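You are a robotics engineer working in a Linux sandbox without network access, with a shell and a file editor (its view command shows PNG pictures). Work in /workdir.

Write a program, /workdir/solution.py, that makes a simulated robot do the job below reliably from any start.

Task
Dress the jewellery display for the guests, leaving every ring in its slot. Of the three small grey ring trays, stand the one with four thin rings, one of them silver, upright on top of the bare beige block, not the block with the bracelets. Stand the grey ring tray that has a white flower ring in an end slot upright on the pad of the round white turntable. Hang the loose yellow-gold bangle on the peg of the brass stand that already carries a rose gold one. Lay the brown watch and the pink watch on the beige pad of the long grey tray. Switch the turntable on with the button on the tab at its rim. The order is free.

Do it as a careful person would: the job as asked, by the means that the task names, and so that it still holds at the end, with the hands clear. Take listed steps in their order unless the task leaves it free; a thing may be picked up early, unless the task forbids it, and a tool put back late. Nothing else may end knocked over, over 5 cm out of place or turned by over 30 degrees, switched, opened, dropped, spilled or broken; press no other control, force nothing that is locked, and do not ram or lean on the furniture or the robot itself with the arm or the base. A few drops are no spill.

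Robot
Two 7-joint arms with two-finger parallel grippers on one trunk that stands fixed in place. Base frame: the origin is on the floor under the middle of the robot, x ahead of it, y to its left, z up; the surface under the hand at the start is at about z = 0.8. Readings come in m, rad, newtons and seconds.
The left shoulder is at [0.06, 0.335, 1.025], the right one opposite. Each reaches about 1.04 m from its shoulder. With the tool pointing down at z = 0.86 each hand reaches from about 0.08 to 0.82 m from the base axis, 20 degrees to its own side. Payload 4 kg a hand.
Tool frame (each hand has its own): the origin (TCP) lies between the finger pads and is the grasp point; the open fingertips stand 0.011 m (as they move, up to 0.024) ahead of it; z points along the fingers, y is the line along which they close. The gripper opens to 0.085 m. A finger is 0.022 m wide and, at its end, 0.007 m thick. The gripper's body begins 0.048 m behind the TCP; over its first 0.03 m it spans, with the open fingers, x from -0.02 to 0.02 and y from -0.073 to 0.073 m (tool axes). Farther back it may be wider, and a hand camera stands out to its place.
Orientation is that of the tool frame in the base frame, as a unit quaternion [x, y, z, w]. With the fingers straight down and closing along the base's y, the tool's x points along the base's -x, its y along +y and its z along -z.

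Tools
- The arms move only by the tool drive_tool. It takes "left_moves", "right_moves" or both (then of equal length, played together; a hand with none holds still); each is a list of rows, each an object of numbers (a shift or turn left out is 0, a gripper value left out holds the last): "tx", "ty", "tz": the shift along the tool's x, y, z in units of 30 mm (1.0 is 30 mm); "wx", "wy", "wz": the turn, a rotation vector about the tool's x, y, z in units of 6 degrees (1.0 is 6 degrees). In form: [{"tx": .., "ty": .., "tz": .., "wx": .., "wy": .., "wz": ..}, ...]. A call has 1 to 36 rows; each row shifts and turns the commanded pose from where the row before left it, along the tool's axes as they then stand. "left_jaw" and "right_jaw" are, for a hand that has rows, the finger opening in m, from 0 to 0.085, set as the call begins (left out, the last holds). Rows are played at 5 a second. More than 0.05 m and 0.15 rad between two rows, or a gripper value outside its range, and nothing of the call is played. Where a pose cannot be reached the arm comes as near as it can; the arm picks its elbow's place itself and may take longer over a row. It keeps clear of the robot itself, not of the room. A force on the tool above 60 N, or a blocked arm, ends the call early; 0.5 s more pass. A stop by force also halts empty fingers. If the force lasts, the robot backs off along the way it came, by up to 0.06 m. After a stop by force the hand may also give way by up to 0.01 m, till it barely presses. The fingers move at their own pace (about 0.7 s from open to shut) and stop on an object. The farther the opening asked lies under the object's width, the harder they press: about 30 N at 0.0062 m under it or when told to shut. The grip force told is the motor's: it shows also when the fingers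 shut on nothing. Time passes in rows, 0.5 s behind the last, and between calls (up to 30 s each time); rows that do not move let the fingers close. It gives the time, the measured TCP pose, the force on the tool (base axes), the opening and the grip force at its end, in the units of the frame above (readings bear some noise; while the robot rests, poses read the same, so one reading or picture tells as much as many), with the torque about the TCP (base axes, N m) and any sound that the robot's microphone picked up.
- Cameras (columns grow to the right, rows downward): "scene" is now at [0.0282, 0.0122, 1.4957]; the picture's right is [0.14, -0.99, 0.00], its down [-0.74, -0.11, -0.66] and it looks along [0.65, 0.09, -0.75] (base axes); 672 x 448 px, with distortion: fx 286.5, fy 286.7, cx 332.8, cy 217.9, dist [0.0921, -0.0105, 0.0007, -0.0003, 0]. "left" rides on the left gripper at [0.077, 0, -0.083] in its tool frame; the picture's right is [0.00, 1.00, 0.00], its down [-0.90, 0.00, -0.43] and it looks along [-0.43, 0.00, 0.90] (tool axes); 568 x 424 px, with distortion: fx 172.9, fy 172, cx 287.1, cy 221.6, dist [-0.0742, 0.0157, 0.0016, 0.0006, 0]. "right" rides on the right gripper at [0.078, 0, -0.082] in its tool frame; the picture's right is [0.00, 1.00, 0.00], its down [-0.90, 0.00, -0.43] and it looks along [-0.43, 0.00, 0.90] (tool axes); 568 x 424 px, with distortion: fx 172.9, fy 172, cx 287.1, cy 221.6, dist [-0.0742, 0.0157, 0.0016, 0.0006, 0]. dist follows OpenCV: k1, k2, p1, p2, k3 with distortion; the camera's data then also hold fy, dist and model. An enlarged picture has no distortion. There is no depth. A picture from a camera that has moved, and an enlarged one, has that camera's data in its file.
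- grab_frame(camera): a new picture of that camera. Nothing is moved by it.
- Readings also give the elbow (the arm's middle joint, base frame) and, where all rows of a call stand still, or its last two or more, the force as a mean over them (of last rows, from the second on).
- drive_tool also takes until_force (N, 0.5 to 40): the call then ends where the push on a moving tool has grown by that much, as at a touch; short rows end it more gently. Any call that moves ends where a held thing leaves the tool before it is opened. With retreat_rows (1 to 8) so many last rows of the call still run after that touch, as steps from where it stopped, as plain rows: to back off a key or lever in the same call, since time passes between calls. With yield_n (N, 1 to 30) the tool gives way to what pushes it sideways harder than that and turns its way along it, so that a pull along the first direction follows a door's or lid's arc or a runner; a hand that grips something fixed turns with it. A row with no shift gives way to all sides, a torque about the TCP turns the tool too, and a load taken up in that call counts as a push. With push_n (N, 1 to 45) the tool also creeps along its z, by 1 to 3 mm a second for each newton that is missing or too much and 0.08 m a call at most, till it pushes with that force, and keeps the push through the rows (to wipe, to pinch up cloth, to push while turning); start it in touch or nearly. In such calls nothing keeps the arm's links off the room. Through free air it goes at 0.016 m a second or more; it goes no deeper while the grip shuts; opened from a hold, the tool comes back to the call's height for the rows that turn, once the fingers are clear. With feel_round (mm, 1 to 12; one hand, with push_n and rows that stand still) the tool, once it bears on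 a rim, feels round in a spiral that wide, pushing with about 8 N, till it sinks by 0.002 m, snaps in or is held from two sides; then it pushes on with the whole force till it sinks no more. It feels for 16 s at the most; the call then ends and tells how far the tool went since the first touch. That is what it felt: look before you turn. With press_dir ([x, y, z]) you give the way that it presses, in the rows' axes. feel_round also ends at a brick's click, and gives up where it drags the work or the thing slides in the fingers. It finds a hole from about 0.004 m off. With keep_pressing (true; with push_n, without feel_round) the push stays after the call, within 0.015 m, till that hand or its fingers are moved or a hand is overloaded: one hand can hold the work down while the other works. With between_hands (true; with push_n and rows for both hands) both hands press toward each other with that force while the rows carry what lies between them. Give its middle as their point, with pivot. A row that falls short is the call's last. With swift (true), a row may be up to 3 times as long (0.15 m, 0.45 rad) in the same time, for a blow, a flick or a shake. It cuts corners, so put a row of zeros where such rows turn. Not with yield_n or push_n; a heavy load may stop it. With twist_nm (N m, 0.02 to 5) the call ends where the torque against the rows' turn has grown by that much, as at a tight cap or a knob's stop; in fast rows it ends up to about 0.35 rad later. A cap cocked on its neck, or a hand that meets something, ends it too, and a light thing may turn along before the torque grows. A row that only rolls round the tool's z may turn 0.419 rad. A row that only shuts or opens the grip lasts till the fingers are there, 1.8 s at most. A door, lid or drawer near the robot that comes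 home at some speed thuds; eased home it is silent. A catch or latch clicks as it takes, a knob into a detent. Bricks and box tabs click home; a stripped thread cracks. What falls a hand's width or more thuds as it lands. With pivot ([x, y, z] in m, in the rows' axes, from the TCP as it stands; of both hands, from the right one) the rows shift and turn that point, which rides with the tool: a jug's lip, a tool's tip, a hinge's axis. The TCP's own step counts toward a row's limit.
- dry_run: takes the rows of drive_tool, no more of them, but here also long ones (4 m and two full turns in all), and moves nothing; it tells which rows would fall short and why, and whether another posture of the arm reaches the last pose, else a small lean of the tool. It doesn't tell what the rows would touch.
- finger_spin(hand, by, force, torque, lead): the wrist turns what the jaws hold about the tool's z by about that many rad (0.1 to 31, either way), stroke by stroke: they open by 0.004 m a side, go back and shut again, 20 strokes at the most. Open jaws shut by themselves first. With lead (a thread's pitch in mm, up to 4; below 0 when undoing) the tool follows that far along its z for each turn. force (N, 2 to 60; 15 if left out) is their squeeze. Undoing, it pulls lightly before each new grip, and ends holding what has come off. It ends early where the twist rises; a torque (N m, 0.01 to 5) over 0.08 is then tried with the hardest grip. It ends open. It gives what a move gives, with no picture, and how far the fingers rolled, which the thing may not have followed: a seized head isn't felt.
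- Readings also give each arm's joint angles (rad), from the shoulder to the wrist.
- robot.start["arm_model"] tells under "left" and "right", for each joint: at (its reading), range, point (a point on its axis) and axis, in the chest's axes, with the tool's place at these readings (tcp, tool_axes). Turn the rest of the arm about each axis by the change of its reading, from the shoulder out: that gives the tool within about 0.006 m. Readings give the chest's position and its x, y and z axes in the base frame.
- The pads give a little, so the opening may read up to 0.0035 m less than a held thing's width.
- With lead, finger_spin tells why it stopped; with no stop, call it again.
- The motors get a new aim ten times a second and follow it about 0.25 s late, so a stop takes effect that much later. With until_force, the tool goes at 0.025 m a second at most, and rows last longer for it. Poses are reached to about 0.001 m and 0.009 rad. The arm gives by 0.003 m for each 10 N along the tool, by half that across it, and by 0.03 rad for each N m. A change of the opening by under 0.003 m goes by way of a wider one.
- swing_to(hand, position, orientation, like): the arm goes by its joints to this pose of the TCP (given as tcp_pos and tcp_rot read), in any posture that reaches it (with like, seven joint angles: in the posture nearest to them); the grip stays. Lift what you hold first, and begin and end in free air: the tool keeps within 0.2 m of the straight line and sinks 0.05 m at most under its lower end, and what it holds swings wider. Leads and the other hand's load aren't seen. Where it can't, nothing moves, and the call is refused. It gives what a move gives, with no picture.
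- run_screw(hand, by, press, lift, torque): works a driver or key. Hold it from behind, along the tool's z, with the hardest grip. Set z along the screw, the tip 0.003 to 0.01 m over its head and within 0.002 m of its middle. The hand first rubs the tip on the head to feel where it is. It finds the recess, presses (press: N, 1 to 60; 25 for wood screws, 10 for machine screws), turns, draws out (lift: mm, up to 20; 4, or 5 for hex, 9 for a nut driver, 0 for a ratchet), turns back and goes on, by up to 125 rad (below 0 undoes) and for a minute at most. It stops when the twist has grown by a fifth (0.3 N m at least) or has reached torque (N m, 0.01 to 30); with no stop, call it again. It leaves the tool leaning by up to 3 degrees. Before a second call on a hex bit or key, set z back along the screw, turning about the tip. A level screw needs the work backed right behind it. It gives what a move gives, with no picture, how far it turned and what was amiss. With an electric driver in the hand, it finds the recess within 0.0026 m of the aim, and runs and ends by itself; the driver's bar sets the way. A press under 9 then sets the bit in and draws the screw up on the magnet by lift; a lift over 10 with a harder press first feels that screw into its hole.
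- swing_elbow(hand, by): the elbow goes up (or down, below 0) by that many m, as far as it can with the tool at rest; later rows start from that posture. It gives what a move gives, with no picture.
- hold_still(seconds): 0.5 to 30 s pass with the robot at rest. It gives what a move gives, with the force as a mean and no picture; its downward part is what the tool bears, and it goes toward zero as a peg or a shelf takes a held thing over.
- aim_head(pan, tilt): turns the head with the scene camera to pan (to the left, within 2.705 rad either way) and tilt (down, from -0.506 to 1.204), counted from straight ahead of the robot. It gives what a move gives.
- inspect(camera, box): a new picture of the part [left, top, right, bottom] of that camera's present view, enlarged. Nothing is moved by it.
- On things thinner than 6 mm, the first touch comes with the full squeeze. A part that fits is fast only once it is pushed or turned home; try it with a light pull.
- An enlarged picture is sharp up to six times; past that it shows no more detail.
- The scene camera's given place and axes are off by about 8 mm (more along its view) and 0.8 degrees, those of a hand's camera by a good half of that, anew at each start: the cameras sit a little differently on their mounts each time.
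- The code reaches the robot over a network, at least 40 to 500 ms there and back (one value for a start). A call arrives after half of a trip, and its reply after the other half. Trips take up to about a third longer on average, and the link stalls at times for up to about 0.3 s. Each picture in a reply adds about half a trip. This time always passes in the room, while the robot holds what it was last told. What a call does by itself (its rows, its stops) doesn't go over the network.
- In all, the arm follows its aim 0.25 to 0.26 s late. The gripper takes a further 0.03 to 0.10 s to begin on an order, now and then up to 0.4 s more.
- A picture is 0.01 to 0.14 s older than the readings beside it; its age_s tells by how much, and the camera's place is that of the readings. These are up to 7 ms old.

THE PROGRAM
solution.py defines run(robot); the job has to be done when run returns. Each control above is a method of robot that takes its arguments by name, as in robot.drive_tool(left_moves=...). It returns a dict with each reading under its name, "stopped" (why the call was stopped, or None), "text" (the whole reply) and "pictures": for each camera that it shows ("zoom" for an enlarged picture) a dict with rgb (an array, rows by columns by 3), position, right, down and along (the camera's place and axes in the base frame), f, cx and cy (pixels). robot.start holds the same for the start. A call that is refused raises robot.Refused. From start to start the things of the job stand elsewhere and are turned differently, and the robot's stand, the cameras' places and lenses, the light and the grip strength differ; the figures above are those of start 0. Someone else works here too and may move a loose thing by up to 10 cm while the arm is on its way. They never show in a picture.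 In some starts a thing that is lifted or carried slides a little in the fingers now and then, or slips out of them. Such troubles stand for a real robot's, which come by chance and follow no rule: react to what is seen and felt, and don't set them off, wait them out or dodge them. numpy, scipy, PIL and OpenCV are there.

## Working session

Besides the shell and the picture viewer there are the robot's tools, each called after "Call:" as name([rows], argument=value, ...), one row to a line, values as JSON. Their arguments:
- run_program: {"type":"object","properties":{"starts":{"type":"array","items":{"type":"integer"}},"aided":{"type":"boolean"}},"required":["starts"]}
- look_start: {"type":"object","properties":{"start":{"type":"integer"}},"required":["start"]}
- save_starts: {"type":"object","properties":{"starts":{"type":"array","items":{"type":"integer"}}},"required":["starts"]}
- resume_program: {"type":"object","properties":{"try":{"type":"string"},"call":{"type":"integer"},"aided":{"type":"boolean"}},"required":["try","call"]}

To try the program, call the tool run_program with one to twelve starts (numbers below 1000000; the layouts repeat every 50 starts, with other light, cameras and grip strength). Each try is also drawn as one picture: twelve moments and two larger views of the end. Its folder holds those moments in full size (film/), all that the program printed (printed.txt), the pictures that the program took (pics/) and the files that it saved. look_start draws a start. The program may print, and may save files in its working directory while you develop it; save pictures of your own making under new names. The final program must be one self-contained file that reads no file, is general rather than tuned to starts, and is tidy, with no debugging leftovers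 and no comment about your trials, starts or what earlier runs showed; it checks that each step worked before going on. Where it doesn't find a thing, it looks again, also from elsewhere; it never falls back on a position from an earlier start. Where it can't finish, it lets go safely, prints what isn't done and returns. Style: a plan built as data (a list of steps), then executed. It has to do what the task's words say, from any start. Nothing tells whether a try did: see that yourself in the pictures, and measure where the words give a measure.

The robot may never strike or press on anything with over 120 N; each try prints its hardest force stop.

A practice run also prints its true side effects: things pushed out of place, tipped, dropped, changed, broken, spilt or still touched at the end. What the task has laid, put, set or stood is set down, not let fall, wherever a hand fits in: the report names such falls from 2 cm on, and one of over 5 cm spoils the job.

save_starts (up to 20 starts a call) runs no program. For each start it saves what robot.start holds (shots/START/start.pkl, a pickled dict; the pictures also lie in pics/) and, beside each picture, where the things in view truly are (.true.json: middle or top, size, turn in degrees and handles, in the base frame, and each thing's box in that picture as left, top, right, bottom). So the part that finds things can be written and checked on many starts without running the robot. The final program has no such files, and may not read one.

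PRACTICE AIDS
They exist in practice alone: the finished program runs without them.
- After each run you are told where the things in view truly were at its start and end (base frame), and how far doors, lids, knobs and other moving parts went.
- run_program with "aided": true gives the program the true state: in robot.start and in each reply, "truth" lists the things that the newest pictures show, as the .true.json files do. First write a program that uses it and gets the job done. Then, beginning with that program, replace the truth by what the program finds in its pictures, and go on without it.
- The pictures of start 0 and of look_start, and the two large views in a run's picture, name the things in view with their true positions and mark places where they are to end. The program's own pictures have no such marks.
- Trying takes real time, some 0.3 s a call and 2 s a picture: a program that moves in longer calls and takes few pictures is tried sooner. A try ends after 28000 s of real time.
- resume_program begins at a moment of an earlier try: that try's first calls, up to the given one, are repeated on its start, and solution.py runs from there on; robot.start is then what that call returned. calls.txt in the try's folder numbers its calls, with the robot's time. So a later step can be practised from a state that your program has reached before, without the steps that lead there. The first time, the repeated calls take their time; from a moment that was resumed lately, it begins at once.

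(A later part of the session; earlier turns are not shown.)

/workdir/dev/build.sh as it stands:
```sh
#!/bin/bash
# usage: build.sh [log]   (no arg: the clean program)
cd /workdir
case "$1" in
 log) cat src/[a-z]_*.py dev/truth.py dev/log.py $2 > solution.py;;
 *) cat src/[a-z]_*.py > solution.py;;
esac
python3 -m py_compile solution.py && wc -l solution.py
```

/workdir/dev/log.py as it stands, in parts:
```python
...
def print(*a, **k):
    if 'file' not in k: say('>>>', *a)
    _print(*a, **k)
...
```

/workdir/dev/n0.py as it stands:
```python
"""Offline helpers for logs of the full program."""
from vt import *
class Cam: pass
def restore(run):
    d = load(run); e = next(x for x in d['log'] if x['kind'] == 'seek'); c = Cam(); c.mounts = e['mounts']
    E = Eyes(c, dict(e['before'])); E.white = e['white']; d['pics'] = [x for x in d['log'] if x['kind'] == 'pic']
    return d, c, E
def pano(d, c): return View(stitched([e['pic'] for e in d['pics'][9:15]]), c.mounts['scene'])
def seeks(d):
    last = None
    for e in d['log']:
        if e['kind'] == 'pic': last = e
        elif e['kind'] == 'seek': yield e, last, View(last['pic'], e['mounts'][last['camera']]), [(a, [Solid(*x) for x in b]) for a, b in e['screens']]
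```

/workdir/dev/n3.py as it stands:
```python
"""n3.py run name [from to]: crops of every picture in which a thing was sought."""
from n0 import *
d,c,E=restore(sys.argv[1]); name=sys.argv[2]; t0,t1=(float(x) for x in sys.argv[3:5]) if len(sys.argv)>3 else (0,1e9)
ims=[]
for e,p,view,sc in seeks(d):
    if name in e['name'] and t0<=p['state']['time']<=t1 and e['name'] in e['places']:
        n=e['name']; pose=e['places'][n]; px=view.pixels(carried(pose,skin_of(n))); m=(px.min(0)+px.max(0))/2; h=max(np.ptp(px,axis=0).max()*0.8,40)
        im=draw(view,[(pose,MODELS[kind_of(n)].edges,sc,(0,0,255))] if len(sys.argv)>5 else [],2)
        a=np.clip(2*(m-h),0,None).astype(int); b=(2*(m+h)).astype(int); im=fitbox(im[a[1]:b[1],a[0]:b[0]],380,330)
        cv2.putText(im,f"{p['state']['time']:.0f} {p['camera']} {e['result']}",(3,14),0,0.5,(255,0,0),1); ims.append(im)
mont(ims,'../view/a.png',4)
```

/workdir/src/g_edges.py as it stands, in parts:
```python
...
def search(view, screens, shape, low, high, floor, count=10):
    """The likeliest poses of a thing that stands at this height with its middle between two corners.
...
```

```bash
cd /workdir/dev; cat > n19.py <<'E'
"""n19.py glob: errors of the seeks in the traces, by thing and camera."""
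import re,glob,sys,collections,numpy as np
R=collections.defaultdict(list)
for g in sys.argv[1:]:
  for f in glob.glob(f'/workdir/runs/{g}/trace.txt'):
    named=False
    for l in open(f):
        named|='named' in l
        m=re.search(r'seek (.*) (scene|left|right) pic \d+ ok \[(.*)\] (\S+)',l)
        if m and named:
            e=np.array(m[3].split(),float); n=m[1].split()[-1] if 'ring tray' not in m[1] else 'ringtray'
            if abs(e[2])<2: R[n,m[2]=='scene'].append([*np.abs(e[:2]),np.hypot(*e[:2]),abs(float(m[4]))])
for k in sorted(R):
    r=np.array(R[k]); print(k[0],'head' if k[1] else 'hand',len(r),'xy',np.percentile(r[:,2],[50,90,100]).round(1),'x max',r[:,0].max(),'yaw',np.percentile(r[:,3],[50,90,100]).round(0))
E
python3 n19.py '017_start*' '009_start*' | grep -v bangle; export OMP_NUM_THREADS=1; python3 n3.py 017_start19 'pink watch' 300 375; python3 n3.py 017_start19 'pink watch' 320 352; cp ../view/a.png /tmp/1.png;  python3 n3.py 017_start15 'brown watch' 262 285; python3 - <<'E'
import cv2,numpy as np
a,b=cv2.imread('/tmp/1.png'),cv2.imread('/workdir/view/a.png'); w=max(a.shape[1],b.shape[1]); cv2.imwrite('/workdir/view/a.png',np.vstack([np.pad(x,((0,0),(0,w-x.shape[1]),(0,0))) for x in (a,b)]))
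E
grep -E "^ (2[5-9]|30)" ../runs/017_start15/trace.txt | cut -c1-120 | head -14
```

```text
block hand 17 xy [1.1 1.4 1.7] x max 1.2 yaw [0. 1. 1.]
block head 38 xy [0.7 1.3 2. ] x max 2.0 yaw [0. 1. 1.]
ringtray hand 182 xy [1.4 2.7 3.7] x max 3.5 yaw [0. 1. 1.]
ringtray head 92 xy [1.6 2.1 3.2] x max 3.0 yaw [0. 1. 1.]
stand hand 16 xy [1.3 2.3 2.8] x max 2.0 yaw [1. 2. 2.]
stand head 58 xy [0.9 1.6 2.1] x max 1.8 yaw [1. 3. 4.]
tray hand 34 xy [1.4 2.8 7.8] x max 3.7 yaw [0. 0. 1.]
tray head 89 xy [1.4 1.9 2.9] x max 2.9 yaw [0. 0. 0.]
turntable hand 44 xy [0.8 1.3 1.8] x max 1.4 yaw [0. 1. 2.]
turntable head 82 xy [0.5 1.  1.6] x max 1.4 yaw [0. 1. 1.]
watch hand 191 xy [1.1 2.  3.1] x max 2.5 yaw [0. 1. 4.]
watch head 85 xy [ 1.9  3.2 23.4] x max 7.3 yaw [0. 3. 6.]
 251.5 picked 0.0397 call 118
 251.5 choose brown watch left g62 w0 lean 40/40
 255.1 stop call 120 left None [0.7888, 0.279, 0.8792] [0.3, -0.3, 0.9] 0.0314 stopped in row 8 (left hand): the held th
 259.1 let go call 122
 259.1 >>> Trouble with 'lay the brown watch': the brown watch has slipped out of the fingers.
 267.6 TRUTH moved brown watch [0.702 0.351 0.806] [0.731 0.321 0.806]
 267.6 seek long tray scene pic 39 ok [-1.3  1.1 -0.5] 0
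 267.6 seek brown watch scene pic 40 MISS [ 61.2 -49.8  30.5] 2 BIG
 274.2 seek brown watch left pic 41 ok [-0.5 -1.4 -0.5] 0
 279.8 seek brown watch left pic 42 ok [ 0.  -1.6 -0.5] 0
 279.8 DRAG brown watch left [0.731 0.319 0.836] 0 [-0.028 -0.01 ]
 290.4 stop call 138 left 1.5 [0.7305, 0.3189, 0.8349] [-0.4, -0.9, -0.3] 0.0001 stopped in row 9 (left hand): the force
 304.1 TRUTH moved brown watch [0.731 0.321 0.806] [0.704 0.31  0.805]
 304.1 seek brown watch scene pic 43 ok [-2.3 -0.7  0.5] -0
```

View /workdir/view/a.png

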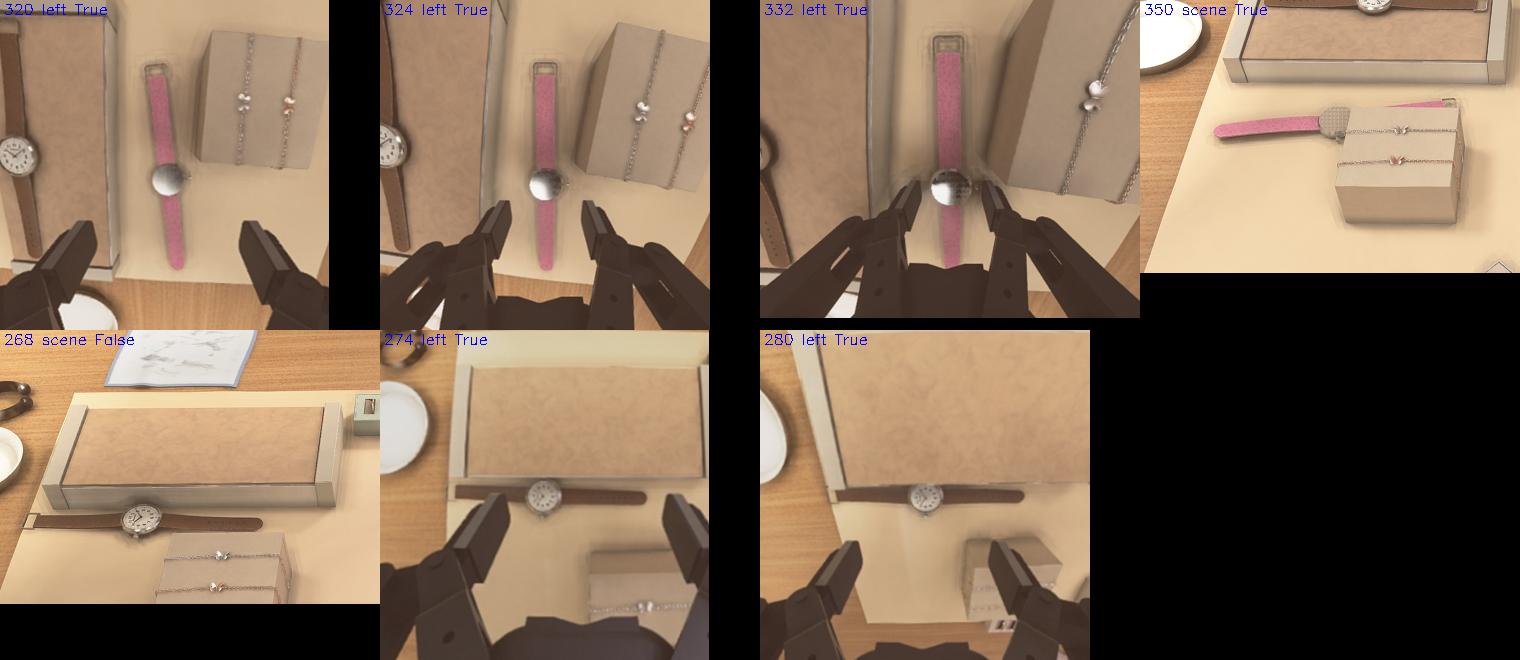

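```bash
cd /workdir; dev/build.sh log
```

```text
1737 solution.py
```

Call:
run_program(starts=[11,13,16,18,52,57,60,51], aided=true)

```text
start 11: the program ran to its end; ended at 610 s after 268 calls; force stops 0; side effects: none; picture: runs/018_start11/film.png
truly, at the start (base frame, m): knot ring tray middle [0.723, -0.096, 0.811], turned -91.0 degrees; small block top top [0.363, 0.031, 0.852], turned -157.0 degrees; shell ring tray middle [0.48, 0.065, 0.811], turned 10.0 degrees; turntable pad top [0.394, -0.163, 0.834], turned -18.0 degrees; gold bangle middle [0.244, -0.573, 0.803], turned 94.0 degrees; bangle stand peg top [0.553, -0.369, 0.953], turned 138.0 degrees; brown watch middle [0.323, 0.372, 0.805], turned 171.0 degrees; watch tray pad top [0.758, 0.194, 0.832], turned -85.0 degrees; pink watch middle [0.234, 0.096, 0.805], turned -93.0 degrees; turntable switch middle [0.368, -0.24, 0.816], slid to -0.0 (shut 0.0, open 0.002); small display block middle [0.363, 0.031, 0.826], turned -160.0 degrees; rose gold butterfly bracelet chain middle [0.599, 0.13, 0.844]; bracelet display block middle [0.618, 0.168, 0.827], turned -90.0 degrees; round rose gold bangle middle [0.533, -0.392, 0.922], turned 138.0 degrees; wreath ring tray middle [0.545, -0.075, 0.811], turned -91.0 degrees; turntable plate middle [0.394, -0.163, 0.831], turned to 0.0 degrees (shut 0.0, open 360.0)
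truly, at the end (base frame, m): knot ring tray middle [0.363, 0.029, 0.863], turned -26.0 degrees; small block top top [0.363, 0.031, 0.852], turned -157.0 degrees; shell ring tray middle [0.392, -0.164, 0.845], turned -164.0 degrees; turntable pad top [0.394, -0.163, 0.834], turned 150.0 degrees; gold bangle middle [0.556, -0.365, 0.924], turned 98.0 degrees; bangle stand peg top [0.553, -0.369, 0.953], turned 138.0 degrees; brown watch middle [0.787, 0.195, 0.837], turned -84.0 degrees; watch tray pad top [0.758, 0.194, 0.832], turned -85.0 degrees; pink watch middle [0.728, 0.191, 0.837], turned -85.0 degrees; turntable switch middle [0.368, -0.24, 0.816], slid to -0.0 (shut 0.0, open 0.002); round rose gold bangle middle [0.533, -0.392, 0.922], turned 138.0 degrees; guarantee card middle [0.55, -0.602, 0.8], turned -90.0 degrees; green ring dish middle [0.55, 0.64, 0.809], turned -90.0 degrees; terminal clear key middle [0.501, -0.776, 0.827], slid to -0.0 (shut 0.0, open 0.002); pink gift card middle [0.53, -0.685, 0.8], turned -2.0 degrees; scale tare key middle [0.498, 0.764, 0.819], slid to -0.0 (shut 0.0, open 0.002)
truly, parts that move: turntable switch slides from 0 (shut) to 2 (open) mm: -0 at the start, -0 to 1 on the way, -0 at the end; turntable plate turns from 0 (shut) to 360 (open) degrees: 0 at the start, -0.9 to 352.9 on the way, 352.9 at the end; scale tare key slides from 0 (shut) to 2 (open) mm: -0 at the start, -0 to -0 on the way, -0 at the end; cleaning drawer slides from 0 (shut) to 280 (open) mm: 0 at the start, 0 to 0 on the way, 0 at the end; terminal clear key slides from 0 (shut) to 2 (open) mm: -0 at the start, -0 to -0 on the way, -0 at the end; pink ring box lid turns from 0 (shut) to 100 (open) degrees: -0 at the start, -0 to -0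 on the way, -0 at the end; packing drawer slides from 0 (shut) to 280 (open) mm: 0 at the start, 0 to 0 on the way, 0 at the end; terminal zero key slides from 0 (shut) to 2 (open) mm: -0 at the start, -0 to -0 on the way, -0 at the end

start 13: the program ran to its end; ended at 558 s after 299 calls; force stops 0; side effects: none; picture: runs/018_start13/film.png
truly, at the start (base frame, m): knot ring tray middle [0.841, -0.094, 0.811], turned -86.0 degrees; small block top top [0.505, -0.025, 0.852], turned -171.0 degrees; shell ring tray middle [0.705, -0.014, 0.811], turned 109.0 degrees; turntable pad top [0.423, -0.204, 0.834], turned -109.0 degrees; gold bangle middle [0.395, -0.365, 0.803], turned 98.0 degrees; bangle stand peg top [0.6, -0.302, 0.953], turned -95.0 degrees; brown watch middle [0.613, 0.175, 0.805], turned 88.0 degrees; watch tray pad top [0.869, 0.145, 0.832], turned -93.0 degrees; pink watch middle [0.343, 0.229, 0.805], turned -93.0 degrees; turntable switch middle [0.347, -0.177, 0.816], slid to -0.0 (shut 0.0, open 0.002); turntable plate middle [0.423, -0.204, 0.831], turned to 0.0 degrees (shut 0.0, open 360.0); display turntable middle [0.412, -0.2, 0.813], turned -109.0 degrees; round rose gold bangle middle [0.63, -0.305, 0.922], turned -95.0 degrees; small display block middle [0.505, -0.025, 0.826], turned -174.0 degrees; brass bangle stand middle [0.612, -0.304, 0.878], turned -95.0 degrees; bracelet display block middle [0.718, 0.118, 0.827], turned -90.0 degrees
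truly, at the end (base frame, m): knot ring tray middle [0.505, -0.027, 0.863], turned -83.0 degrees; small block top top [0.505, -0.025, 0.852], turned -171.0 degrees; shell ring tray middle [0.424, -0.202, 0.845], turned 158.0 degrees; turntable pad top [0.423, -0.204, 0.834], turned -67.0 degrees; gold bangle middle [0.592, -0.301, 0.924], turned 110.0 degrees; bangle stand peg top [0.6, -0.302, 0.953], turned -95.0 degrees; brown watch middle [0.89, 0.141, 0.837], turned 87.0 degrees; watch tray pad top [0.869, 0.145, 0.832], turned -93.0 degrees; pink watch middle [0.839, 0.148, 0.837], turned 85.0 degrees; turntable switch middle [0.347, -0.177, 0.816], slid to -0.0 (shut 0.0, open 0.002); scale tare key middle [0.598, 0.714, 0.819], slid to -0.0 (shut 0.0, open 0.002)
truly, parts that move: turntable switch slides from 0 (shut) to 2 (open) mm: -0 at the start, -0 to 0.9 on the way, -0 at the end; turntable plate turns from 0 (shut) to 360 (open) degrees: 0 at the start, 0 to 279.4 on the way, 279.4 at the end; scale tare key slides from 0 (shut) to 2 (open) mm: -0 at the start, -0 to -0 on the way, -0 at the end; cleaning drawer slides from 0 (shut) to 280 (open) mm: 0 at the start, 0 to 0 on the way, 0 at the end; packing drawer slides from 0 (shut) to 280 (open) mm: 0 at the start, 0 to 0 on the way, 0 at the end
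Trouble with 'lay the pink watch': the pink watch has slipped out of the fingers.

start 16: the program ran to its end; ended at 562 s after 261 calls; force stops 0; side effects: none; picture: runs/018_start16/film.png
truly, at the start (base frame, m): knot ring tray middle [0.735, 0.096, 0.811], turned -162.0 degrees; small block top top [0.408, 0.13, 0.852], turned -81.0 degrees; shell ring tray middle [0.551, 0.215, 0.811], turned -56.0 degrees; turntable pad top [0.521, -0.175, 0.835], turned -36.0 degrees; gold bangle middle [0.298, -0.26, 0.803], turned 173.0 degrees; bangle stand peg top [0.449, -0.414, 0.952], turned -142.0 degrees; brown watch middle [0.572, 0.454, 0.805], turned 133.0 degrees; watch tray pad top [0.83, 0.332, 0.832], turned -95.0 degrees; pink watch middle [0.369, 0.359, 0.805], turned -68.0 degrees; turntable switch middle [0.473, -0.24, 0.816], slid to -0.0 (shut 0.0, open 0.002); turntable plate middle [0.521, -0.175, 0.832], turned to 0.0 degrees (shut 0.0, open 360.0); small display block middle [0.408, 0.13, 0.826], turned -84.0 degrees; display turntable middle [0.514, -0.185, 0.814], turned -36.0 degrees; round rose gold bangle middle [0.467, -0.438, 0.922], turned -142.0 degrees; wreath ring tray middle [0.595, 0.025, 0.811], turned -91.0 degrees; bracelet display block middle [0.668, 0.268, 0.827], turned -90.0 degrees
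truly, at the end (base frame, m): knot ring tray middle [0.408, 0.13, 0.863], turned -173.0 degrees; small block top top [0.408, 0.13, 0.852], turned -81.0 degrees; shell ring tray middle [0.522, -0.174, 0.846], turned 52.0 degrees; turntable pad top [0.521, -0.175, 0.835], turned 97.0 degrees; gold bangle middle [0.443, -0.407, 0.923], turned 156.0 degrees; bangle stand peg top [0.449, -0.414, 0.952], turned -142.0 degrees; brown watch middle [0.857, 0.331, 0.837], turned 85.0 degrees; watch tray pad top [0.83, 0.332, 0.832], turned -95.0 degrees; pink watch middle [0.8, 0.337, 0.837], turned -96.0 degrees; turntable switch middle [0.473, -0.241, 0.816], slid to -0.0 (shut 0.0, open 0.002); round rose gold bangle middle [0.467, -0.438, 0.922], turned -142.0 degrees; brass bangle stand middle [0.457, -0.424, 0.877], turned -142.0 degrees; terminal clear key middle [0.551, -0.676, 0.827], slid to -0.0 (shut 0.0, open 0.002); terminal zero key middle [0.551, -0.7, 0.827], slid to -0.0 (shut 0.0, open 0.002); terminal seven key middle [0.572, -0.676, 0.827], slid to -0.0 (shut 0.0, open 0.002); terminal enter key middle [0.551, -0.724, 0.827], slid to -0.0 (shut 0.0, open 0.002)
truly, parts that move: turntable switch slides from 0 (shut) to 2 (open) mm: -0 at the start, -0 to 0.9 on the way, -0 at the end; turntable plate turns from 0 (shut) to 360 (open) degrees: 0 at the start, -0.7 to 329.9 on the way, 329.9 at the end; terminal clear key slides from 0 (shut) to 2 (open) mm: -0 at the start, -0 to -0 on the way, -0 at the end; terminal zero key slides from 0 (shut) to 2 (open) mm: -0 at the start, -0 to -0 on the way, -0 at the end; terminal seven key slides from 0 (shut) to 2 (open) mm: -0 at the start, -0 to -0 on the way, -0 at the end; terminal enter key slides from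 0 (shut) to 2 (open) mm: -0 at the start, -0 to -0 on the way, -0 at the end; pink ring box lid turns from 0 (shut) to 100 (open) degrees: -0 at the start, -0 to -0 on the way, -0 at the end; cleaning drawer slides from 0 (shut) to 280 (open) mm: 0 at the start, 0 to 0 on the way, 0 at the end

start 18: the program ran to its end; ended at 532 s after 265 calls; force stops 0; side effects: none; picture: runs/018_start18/film.png
truly, at the start (base frame, m): knot ring tray middle [0.655, 0.083, 0.811], turned 7.0 degrees; small block top top [0.334, 0.064, 0.852], turned -116.0 degrees; shell ring tray middle [0.566, 0.068, 0.811], turned -142.0 degrees; turntable pad top [0.3, -0.145, 0.834], turned -52.0 degrees; gold bangle middle [0.496, -0.216, 0.804], turned -157.0 degrees; bangle stand peg top [0.522, -0.458, 0.952], turned 34.0 degrees; brown watch middle [0.506, 0.285, 0.806], turned -104.0 degrees; watch tray pad top [0.788, 0.284, 0.832], turned 100.0 degrees; pink watch middle [0.322, 0.218, 0.805], turned 164.0 degrees; turntable switch middle [0.236, -0.195, 0.816], slid to -0.0 (shut 0.0, open 0.002); round rose gold bangle middle [0.505, -0.433, 0.922], turned 34.0 degrees; small display block middle [0.334, 0.064, 0.826], turned -118.0 degrees; rose gold marquise ring middle [0.545, 0.096, 0.82], turned -142.0 degrees; silver butterfly bracelet chain middle [0.636, 0.181, 0.846]; bracelet display block middle [0.618, 0.218, 0.827], turned -90.0 degrees; brass bangle stand middle [0.515, -0.447, 0.877], turned 34.0 degrees
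truly, at the end (base frame, m): knot ring tray middle [0.333, 0.064, 0.863], turned -28.0 degrees; small block top top [0.334, 0.064, 0.852], turned -116.0 degrees; shell ring tray middle [0.302, -0.147, 0.845], turned 62.0 degrees; turntable pad top [0.3, -0.145, 0.834], turned 107.0 degrees; gold bangle middle [0.528, -0.467, 0.928], turned -149.0 degrees; bangle stand peg top [0.522, -0.458, 0.952], turned 34.0 degrees; brown watch middle [0.816, 0.287, 0.837], turned -80.0 degrees; watch tray pad top [0.788, 0.284, 0.832], turned 100.0 degrees; pink watch middle [0.759, 0.276, 0.837], turned -81.0 degrees; turntable switch middle [0.236, -0.195, 0.816], slid to -0.0 (shut 0.0, open 0.002); round rose gold bangle middle [0.505, -0.433, 0.922], turned 34.0 degrees; terminal clear key middle [0.501, -0.726, 0.827], slid to -0.0 (shut 0.0, open 0.002); brass bangle stand middle [0.515, -0.447, 0.877], turned 34.0 degrees; terminal zero key middle [0.501, -0.75, 0.827], slid to -0.0 (shut 0.0, open 0.002); terminal seven key middle [0.522, -0.726, 0.827], slid to -0.0 (shut 0.0, open 0.002); pink gift card middle [0.53, -0.635, 0.8], turned -2.0 degrees
truly, parts that move: turntable switch slides from 0 (shut) to 2 (open) mm: -0 at the start, -0 to 0.9 on the way, -0 at the end; turntable plate turns from 0 (shut) to 360 (open) degrees: 0 at the start, 0 to 414.8 on the way, 414.8 at the end; terminal clear key slides from 0 (shut) to 2 (open) mm: -0 at the start, -0 to -0 on the way, -0 at the end; terminal zero key slides from 0 (shut) to 2 (open) mm: -0 at the start, -0 to -0 on the way, -0 at the end; terminal seven key slides from 0 (shut) to 2 (open) mm: -0 at the start, -0 to -0 on the way, -0 at the end; cleaning drawer slides from 0 (shut) to 280 (open) mm: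 0 at the start, 0 to 0 on the way, 0 at the end; pink ring box lid turns from 0 (shut) to 100 (open) degrees: -0 at the start, -0 to -0 on the way, -0 at the end; packing drawer slides from 0 (shut) to 280 (open) mm: 0 at the start, 0 to 0 on the way, 0 at the end

start 52: the program ran to its end; ended at 551 s after 265 calls; force stops 0; side effects: none; picture: runs/018_start52/film.png
truly, at the start (base frame, m): knot ring tray middle [0.713, 0.088, 0.811], turned -162.0 degrees; small block top top [0.349, 0.082, 0.852], turned 51.0 degrees; shell ring tray middle [0.501, 0.037, 0.811], turned -170.0 degrees; turntable pad top [0.366, -0.126, 0.834], turned -74.0 degrees; gold bangle middle [0.416, -0.337, 0.803], turned 51.0 degrees; bangle stand peg top [0.854, -0.274, 0.953], turned 109.0 degrees; brown watch middle [0.536, 0.251, 0.805], turned 110.0 degrees; watch tray pad top [0.812, 0.296, 0.832], turned 93.0 degrees; pink watch middle [0.285, 0.325, 0.805], turned -96.0 degrees; turntable switch middle [0.288, -0.148, 0.816], slid to -0.0 (shut 0.0, open 0.002); turntable plate middle [0.366, -0.126, 0.831], turned to 0.0 degrees (shut 0.0, open 360.0); display turntable middle [0.354, -0.129, 0.813], turned -74.0 degrees; small display block middle [0.349, 0.082, 0.826], turned 49.0 degrees; rose gold marquise ring middle [0.496, 0.071, 0.819], turned -170.0 degrees; frosted rose bangle middle [0.687, -0.132, 0.817], turned -87.0 degrees; pearl sprig ring middle [0.5, 0.05, 0.819], turned -170.0 degrees
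truly, at the end (base frame, m): knot ring tray middle [0.348, 0.083, 0.863], turned -176.0 degrees; small block top top [0.349, 0.082, 0.852], turned 51.0 degrees; shell ring tray middle [0.365, -0.125, 0.845], turned -93.0 degrees; turntable pad top [0.366, -0.126, 0.834], turned -4.0 degrees; gold bangle middle [0.852, -0.274, 0.927], turned 95.0 degrees; bangle stand peg top [0.854, -0.274, 0.953], turned 109.0 degrees; brown watch middle [0.843, 0.297, 0.837], turned 93.0 degrees; watch tray pad top [0.812, 0.296, 0.832], turned 93.0 degrees; pink watch middle [0.779, 0.296, 0.837], turned -87.0 degrees; turntable switch middle [0.288, -0.148, 0.816], slid to -0.0 (shut 0.0, open 0.002); terminal clear key middle [0.551, -0.726, 0.827], slid to -0.0 (shut 0.0, open 0.002); terminal zero key middle [0.551, -0.75, 0.827], slid to -0.0 (shut 0.0, open 0.002); terminal seven key middle [0.572, -0.726, 0.827], slid to -0.0 (shut 0.0, open 0.002); pink gift card middle [0.58, -0.635, 0.8], turned -2.0 degrees; terminal enter key middle [0.551, -0.774, 0.827], slid to -0.0 (shut 0.0, open 0.002); terminal eight key middle [0.572, -0.75, 0.827], slid to -0.0 (shut 0.0, open 0.002)
truly, parts that move: turntable switch slides from 0 (shut) to 2 (open) mm: -0 at the start, -0 to 0.9 on the way, -0 at the end; turntable plate turns from 0 (shut) to 360 (open) degrees: 0 at the start, 0 to 274.9 on the way, 274.9 at the end; terminal clear key slides from 0 (shut) to 2 (open) mm: -0 at the start, -0 to -0 on the way, -0 at the end; terminal zero key slides from 0 (shut) to 2 (open) mm: -0 at the start, -0 to -0 on the way, -0 at the end; terminal seven key slides from 0 (shut) to 2 (open) mm: -0 at the start, -0 to -0 on the way, -0 at the end; terminal enter key slides from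 0 (shut) to 2 (open) mm: -0 at the start, -0 to -0 on the way, -0 at the end; terminal eight key slides from 0 (shut) to 2 (open) mm: -0 at the start, -0 to -0 on the way, -0 at the end; cleaning drawer slides from 0 (shut) to 280 (open) mm: 0 at the start, 0 to 0 on the way, 0 at the end

start 57: the program ran to its end; ended at 596 s after 330 calls; force stops 0; side effects: none; picture: runs/018_start57/film.png
truly, at the start (base frame, m): knot ring tray middle [0.713, -0.004, 0.811], turned -152.0 degrees; small block top top [0.4, -0.042, 0.852], turned 47.0 degrees; shell ring tray middle [0.841, -0.042, 0.811], turned 130.0 degrees; turntable pad top [0.432, -0.235, 0.834], turned -24.0 degrees; gold bangle middle [0.403, -0.476, 0.803], turned 46.0 degrees; bangle stand peg top [0.557, -0.542, 0.952], turned -157.0 degrees; brown watch middle [0.517, 0.381, 0.805], turned -40.0 degrees; watch tray pad top [0.863, 0.224, 0.832], turned -90.0 degrees; pink watch middle [0.349, 0.275, 0.805], turned -98.0 degrees; turntable switch middle [0.399, -0.309, 0.816], slid to -0.0 (shut 0.0, open 0.002); small display block middle [0.4, -0.042, 0.826], turned 45.0 degrees; turntable plate middle [0.432, -0.235, 0.831], turned to 0.0 degrees (shut 0.0, open 360.0); display turntable middle [0.427, -0.246, 0.813], turned -24.0 degrees; bracelet display block middle [0.668, 0.168, 0.827], turned -90.0 degrees; wreath ring tray middle [0.595, -0.075, 0.811], turned -91.0 degrees; round rose gold bangle middle [0.569, -0.57, 0.922], turned -158.0 degrees
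truly, at the end (base frame, m): knot ring tray middle [0.4, -0.042, 0.863], turned 180.0 degrees; small block top top [0.4, -0.042, 0.852], turned 47.0 degrees; shell ring tray middle [0.431, -0.233, 0.845], turned -112.0 degrees; turntable pad top [0.432, -0.235, 0.834], turned 23.0 degrees; gold bangle middle [0.553, -0.535, 0.924], turned 75.0 degrees; bangle stand peg top [0.556, -0.542, 0.952], turned -157.0 degrees; brown watch middle [0.895, 0.216, 0.837], turned 89.0 degrees; watch tray pad top [0.864, 0.224, 0.832], turned -90.0 degrees; pink watch middle [0.831, 0.219, 0.837], turned 90.0 degrees; turntable switch middle [0.399, -0.309, 0.816], slid to -0.0 (shut 0.0, open 0.002); round rose gold bangle middle [0.568, -0.57, 0.922], turned -158.0 degrees; brass bangle stand middle [0.561, -0.554, 0.878], turned -157.0 degrees; scale tare key middle [0.548, 0.764, 0.819], slid to -0.0 (shut 0.0, open 0.002); terminal clear key middle [0.551, -0.776, 0.827], slid to -0.0 (shut 0.0, open 0.002); green ring dish middle [0.6, 0.64, 0.809], turned -90.0 degrees; guarantee card middle [0.6, -0.602, 0.8], turned -90.0 degrees
truly, parts that move: turntable switch slides from 0 (shut) to 2 (open) mm: -0 at the start, -0 to 1 on the way, -0 at the end; turntable plate turns from 0 (shut) to 360 (open) degrees: 0 at the start, 0 to 259 on the way, 259 at the end; scale tare key slides from 0 (shut) to 2 (open) mm: -0 at the start, -0 to -0 on the way, -0 at the end; terminal clear key slides from 0 (shut) to 2 (open) mm: -0 at the start, -0 to -0 on the way, -0 at the end; cleaning drawer slides from 0 (shut) to 280 (open) mm: 0 at the start, 0 to 0 on the way, 0 at the end; pink ring box lid turns from 0 (shut) to 100 (open) degrees: -0 at the start, -0 to -0 on the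 way, -0 at the end; packing drawer slides from 0 (shut) to 280 (open) mm: 0 at the start, 0 to 0 on the way, 0 at the end
Trouble with 'lay the brown watch': the brown watch has slipped out of the fingers.
Trouble with 'lay the brown watch': the brown watch has slipped out of the fingers.

start 60: the program ran to its end; ended at 584 s after 286 calls; force stops 0; side effects: none; picture: runs/018_start60/film.png
truly, at the start (base frame, m): knot ring tray middle [0.574, 0.18, 0.811], turned 3.0 degrees; small block top top [0.354, -0.008, 0.852], turned 9.0 degrees; shell ring tray middle [0.506, -0.214, 0.811], turned 27.0 degrees; turntable pad top [0.379, -0.159, 0.834], turned -87.0 degrees; gold bangle middle [0.29, -0.496, 0.803], turned 3.0 degrees; bangle stand peg top [0.472, -0.571, 0.952], turned 148.0 degrees; brown watch middle [0.624, 0.345, 0.806], turned -176.0 degrees; watch tray pad top [0.863, 0.224, 0.832], turned -90.0 degrees; pink watch middle [0.369, 0.168, 0.805], turned -160.0 degrees; turntable switch middle [0.298, -0.163, 0.816], slid to -0.0 (shut 0.0, open 0.002); round rose gold bangle middle [0.456, -0.597, 0.922], turned 148.0 degrees; brass bangle stand middle [0.466, -0.582, 0.877], turned 148.0 degrees; rose gold knot ring middle [0.576, 0.145, 0.82], turned 3.0 degrees; silver knot ring middle [0.574, 0.166, 0.82], turned 3.0 degrees; small display block middle [0.354, -0.008, 0.826], turned 6.0 degrees; rose gold blossom ring middle [0.574, 0.187, 0.82], turned 3.0 degrees
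truly, at the end (base frame, m): knot ring tray middle [0.352, -0.01, 0.863], turned -38.0 degrees; small block top top [0.354, -0.008, 0.852], turned 9.0 degrees; shell ring tray middle [0.377, -0.16, 0.845], turned 155.0 degrees; turntable pad top [0.379, -0.159, 0.834], turned 21.0 degrees; gold bangle middle [0.477, -0.564, 0.928], turned -32.0 degrees; bangle stand peg top [0.472, -0.571, 0.952], turned 148.0 degrees; brown watch middle [0.892, 0.22, 0.837], turned 90.0 degrees; watch tray pad top [0.863, 0.223, 0.832], turned -90.0 degrees; pink watch middle [0.832, 0.222, 0.837], turned -89.0 degrees; turntable switch middle [0.298, -0.163, 0.816], slid to -0.0 (shut 0.0, open 0.002); round rose gold bangle middle [0.456, -0.597, 0.922], turned 148.0 degrees; brass bangle stand middle [0.466, -0.582, 0.877], turned 148.0 degrees; scale tare key middle [0.548, 0.764, 0.819], slid to -0.0 (shut 0.0, open 0.002); terminal clear key middle [0.551, -0.776, 0.827], slid to -0.0 (shut 0.0, open 0.002); green ring dish middle [0.6, 0.64, 0.809], turned -90.0 degrees; guarantee card middle [0.6, -0.602, 0.8], turned -90.0 degrees
truly, parts that move: turntable switch slides from 0 (shut) to 2 (open) mm: -0 at the start, -0 to 1 on the way, -0 at the end; pink ring box lid turns from 0 (shut) to 100 (open) degrees: -0 at the start, -0 to -0 on the way, -0 at the end; turntable plate turns from 0 (shut) to 360 (open) degrees: 0 at the start, 0 to 323.2 on the way, 323.2 at the end; scale tare key slides from 0 (shut) to 2 (open) mm: -0 at the start, -0 to -0 on the way, -0 at the end; terminal clear key slides from 0 (shut) to 2 (open) mm: -0 at the start, -0 to -0 on the way, -0 at the end; cleaning drawer slides from 0 (shut) to 280 (open) mm: 0 at the start, 0 to 0 on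 the way, 0 at the end; packing drawer slides from 0 (shut) to 280 (open) mm: 0 at the start, 0 to 0 on the way, 0 at the end; terminal seven key slides from 0 (shut) to 2 (open) mm: -0 at the start, -0 to -0 on the way, -0 at the end
Trouble with 'hang the gold bangle': the gold bangle has slipped out of the fingers.

start 51: the program ran to its end; ended at 630 s after 318 calls; force stops 0; side effects: none; picture: runs/018_start51/film.png
truly, at the start (base frame, m): knot ring tray middle [0.502, 0.19, 0.811], turned 69.0 degrees; small block top top [0.353, -0.048, 0.852], turned 97.0 degrees; shell ring tray middle [0.736, -0.08, 0.811], turned -114.0 degrees; turntable pad top [0.285, -0.236, 0.834], turned -82.0 degrees; gold bangle middle [0.423, -0.36, 0.803], turned 112.0 degrees; bangle stand peg top [0.644, -0.359, 0.953], turned 2.0 degrees; brown watch middle [0.482, 0.353, 0.805], turned -152.0 degrees; watch tray pad top [0.813, 0.224, 0.832], turned -90.0 degrees; pink watch middle [0.303, 0.15, 0.805], turned -29.0 degrees; turntable switch middle [0.205, -0.248, 0.816], slid to -0.0 (shut 0.0, open 0.002); turntable plate middle [0.285, -0.236, 0.831], turned to 0.0 degrees (shut 0.0, open 360.0); display turntable middle [0.273, -0.238, 0.813], turned -82.0 degrees; round rose gold bangle middle [0.644, -0.328, 0.922], turned 2.0 degrees; small display block middle [0.353, -0.048, 0.826], turned 95.0 degrees; bracelet display block middle [0.618, 0.168, 0.827], turned -90.0 degrees; wreath ring tray middle [0.545, -0.075, 0.811], turned -91.0 degrees
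truly, at the end (base frame, m): knot ring tray middle [0.354, -0.05, 0.863], turned 50.0 degrees; small block top top [0.353, -0.048, 0.852], turned 97.0 degrees; shell ring tray middle [0.287, -0.234, 0.845], turned 69.0 degrees; turntable pad top [0.285, -0.236, 0.834], turned -21.0 degrees; gold bangle middle [0.645, -0.367, 0.924], turned -62.0 degrees; bangle stand peg top [0.644, -0.359, 0.953], turned 2.0 degrees; brown watch middle [0.838, 0.221, 0.837], turned -91.0 degrees; watch tray pad top [0.814, 0.223, 0.832], turned -90.0 degrees; pink watch middle [0.777, 0.224, 0.837], turned 88.0 degrees; turntable switch middle [0.205, -0.248, 0.816], slid to -0.0 (shut 0.0, open 0.002); guarantee card middle [0.55, -0.602, 0.8], turned -90.0 degrees; green ring dish middle [0.55, 0.64, 0.809], turned -90.0 degrees; terminal clear key middle [0.501, -0.776, 0.827], slid to -0.0 (shut 0.0, open 0.002); pink gift card middle [0.53, -0.685, 0.8], turned -2.0 degrees; scale tare key middle [0.498, 0.764, 0.819], slid to -0.0 (shut 0.0, open 0.002); terminal seven key middle [0.522, -0.776, 0.827], slid to -0.0 (shut 0.0, open 0.002)
truly, parts that move: turntable switch slides from 0 (shut) to 2 (open) mm: -0 at the start, -0 to 1 on the way, -0 at the end; turntable plate turns from 0 (shut) to 360 (open) degrees: 0 at the start, -0.2 to 296.8 on the way, 296.8 at the end; terminal clear key slides from 0 (shut) to 2 (open) mm: -0 at the start, -0 to -0 on the way, -0 at the end; scale tare key slides from 0 (shut) to 2 (open) mm: -0 at the start, -0 to -0 on the way, -0 at the end; terminal seven key slides from 0 (shut) to 2 (open) mm: -0 at the start, -0 to -0 on the way, -0 at the end; terminal zero key slides from 0 (shut) to 2 (open) mm: -0 at the start, -0 to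 -0 on the way, -0 at the end; cleaning drawer slides from 0 (shut) to 280 (open) mm: 0 at the start, 0 to 0 on the way, 0 at the end; pink ring box lid turns from 0 (shut) to 100 (open) degrees: -0 at the start, -0 to -0 on the way, -0 at the end
Trouble with 'lay the brown watch': the brown watch has slipped out of the fingers.
Trouble with 'lay the pink watch': the pink watch has slipped out of the fingers.
```

```bash
cd /workdir; ls -la . src dev; wc -l src/*.py; cat dev/build.sh
```

```text
.:
total 140
drwxr-xr-x 11 agent agent  4096 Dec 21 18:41 .
drwxr-xr-x 22 root  root   4096 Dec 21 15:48 ..
drwxr-xr-x  2 agent agent  4096 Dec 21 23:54 __pycache__
drwxr-xr-x  2 agent agent  4096 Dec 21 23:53 dev
drwxr-xr-x  4 agent agent  4096 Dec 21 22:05 old
drwxr-xr-x  2 agent agent  4096 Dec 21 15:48 pics
drwxr-xr-x 60 agent agent  4096 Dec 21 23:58 runs
drwxr-xr-x 22 agent agent  4096 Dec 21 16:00 shots
-rw-r--r--  1 agent agent 91161 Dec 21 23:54 solution.py
drwxr-xr-x  2 agent agent  4096 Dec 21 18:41 src
drwxr-xr-x  3 agent agent  4096 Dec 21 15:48 start0
drwxr-xr-x  2 agent agent  4096 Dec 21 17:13 view

dev:
total 240
drwxr-xr-x  2 agent agent 4096 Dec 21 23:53 .
drwxr-xr-x 11 agent agent 4096 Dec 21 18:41 ..
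-rw-r--r--  1 agent agent 2077 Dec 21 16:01 base0.py
-rw-r--r--  1 agent agent 2398 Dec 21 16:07 base1.py
-rwxr-xr-x  1 agent agent  258 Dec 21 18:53 build.sh
-rw-r--r--  1 agent agent  640 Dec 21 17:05 data.py
-rw-r--r--  1 agent agent  147 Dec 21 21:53 ed.py
-rw-r--r--  1 agent agent 2033 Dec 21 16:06 kin0.py
-rw-r--r--  1 agent agent 6508 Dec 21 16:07 lib0.py
-rw-r--r--  1 agent agent 4954 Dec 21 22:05 log.py
-rw-r--r--  1 agent agent  717 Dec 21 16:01 mont.py
-rw-r--r--  1 agent agent  682 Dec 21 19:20 n0.py
-rw-r--r--  1 agent agent  444 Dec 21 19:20 n1.py
-rw-r--r--  1 agent agent  795 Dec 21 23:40 n10.py
-rw-r--r--  1 agent agent 1570 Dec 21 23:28 n11.py
-rw-r--r--  1 agent agent  803 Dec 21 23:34 n12.py
-rw-r--r--  1 agent agent  912 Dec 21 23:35 n13.py
-rw-r--r--  1 agent agent 1353 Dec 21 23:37 n14.py
-rw-r--r--  1 agent agent 2273 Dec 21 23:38 n15.py
-rw-r--r--  1 agent agent  706 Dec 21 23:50 n16.py
-rw-r--r--  1 agent agent  674 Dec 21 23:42 n17.py
-rw-r--r--  1 agent agent  604 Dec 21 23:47 n18.py
-rw-r--r--  1 agent agent  816 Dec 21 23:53 n19.py
-rw-r--r--  1 agent agent 1499 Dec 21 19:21 n2.py
-rw-r--r--  1 agent agent  852 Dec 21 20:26 n3.py
-rw-r--r--  1 agent agent  581 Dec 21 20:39 n4.py
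-rw-r--r--  1 agent agent  869 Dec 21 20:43 n5.py
-rw-r--r--  1 agent agent 1095 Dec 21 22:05 n6.py
-rw-r--r--  1 agent agent  711 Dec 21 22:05 n7.py
-rw-r--r--  1 agent agent 1192 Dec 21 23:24 n8.py
-rw-r--r--  1 agent agent  592 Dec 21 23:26 n9.py
-rw-r--r--  1 agent agent 1785 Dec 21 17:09 rect.py
-rw-r--r--  1 agent agent 1179 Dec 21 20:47 resume.py
-rw-r--r--  1 agent agent 2924 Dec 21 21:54 stress.py
-rw-r--r--  1 agent agent 2883 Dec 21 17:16 stub.py
-rw-r--r--  1 agent agent 1695 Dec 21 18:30 t10.py
-rw-r--r--  1 agent agent 1300 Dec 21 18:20 t11.py
-rw-r--r--  1 agent agent  521 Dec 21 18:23 t12.py
-rw-r--r--  1 agent agent 1145 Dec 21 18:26 t13.py
-rw-r--r--  1 agent agent  912 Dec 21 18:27 t14.py
-rw-r--r--  1 agent agent  717 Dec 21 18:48 t15.py
-rw-r--r--  1 agent agent  717 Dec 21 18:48 t15b.py
-rw-r--r--  1 agent agent 1255 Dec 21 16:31 t2.py
-rw-r--r--  1 agent agent 1041 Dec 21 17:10 t3.py
-rw-r--r--  1 agent agent 2918 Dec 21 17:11 t4.py
-rw-r--r--  1 agent agent 1169 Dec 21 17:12 t5.py
-rw-r--r--  1 agent agent 1364 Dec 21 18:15 t6.py
-rw-r--r--  1 agent agent 1241 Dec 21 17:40 t7.py
-rw-r--r--  1 agent agent 1390 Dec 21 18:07 t8.py
-rw-r--r--  1 agent agent  995 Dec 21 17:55 t9.py
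-rw-r--r--  1 agent agent 2544 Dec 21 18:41 test_plan.py
-rwxr-xr-x  1 agent agent  439 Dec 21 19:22 tr.sh
-rw-r--r--  1 agent agent 2547 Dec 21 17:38 truemount.py
-rw-r--r--  1 agent agent 1667 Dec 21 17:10 truth.py
-rw-r--r--  1 agent agent 1424 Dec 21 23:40 vt.py
-rw-r--r--  1 agent agent  264 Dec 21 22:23 x_a.py
-rw-r--r--  1 agent agent  930 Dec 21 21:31 x_drag.py
-rw-r--r--  1 agent agent  689 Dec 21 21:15 x_rings.py

src:
total 104
drwxr-xr-x  2 agent agent  4096 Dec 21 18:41 .
drwxr-xr-x 11 agent agent  4096 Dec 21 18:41 ..
-rw-r--r--  1 agent agent  1327 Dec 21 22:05 a_head.py
-rw-r--r--  1 agent agent  6268 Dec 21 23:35 b_geom.py
-rw-r--r--  1 agent agent  3242 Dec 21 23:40 c_things.py
-rw-r--r--  1 agent agent  6264 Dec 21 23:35 d_arm.py
-rw-r--r--  1 agent agent 18749 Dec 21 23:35 e_plan.py
-rw-r--r--  1 agent agent  6673 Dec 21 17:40 f_view.py
-rw-r--r--  1 agent agent 10623 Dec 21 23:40 g_edges.py
-rw-r--r--  1 agent agent 15460 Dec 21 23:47 h_eyes.py
-rw-r--r--  1 agent agent 15934 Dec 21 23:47 k_job.py
   43 src/a_head.py
  150 src/b_geom.py
   72 src/c_things.py
  122 src/d_arm.py
  338 src/e_plan.py
  131 src/f_view.py
  192 src/g_edges.py
  249 src/h_eyes.py
  343 src/k_job.py
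 1640 total
#!/bin/bash
# usage: build.sh [log]   (no arg: the clean program)
cd /workdir
case "$1" in
 log) cat src/[a-z]_*.py dev/truth.py dev/log.py $2 > solution.py;;
 *) cat src/[a-z]_*.py > solution.py;;
esac
python3 -m py_compile solution.py && wc -l solution.py
```

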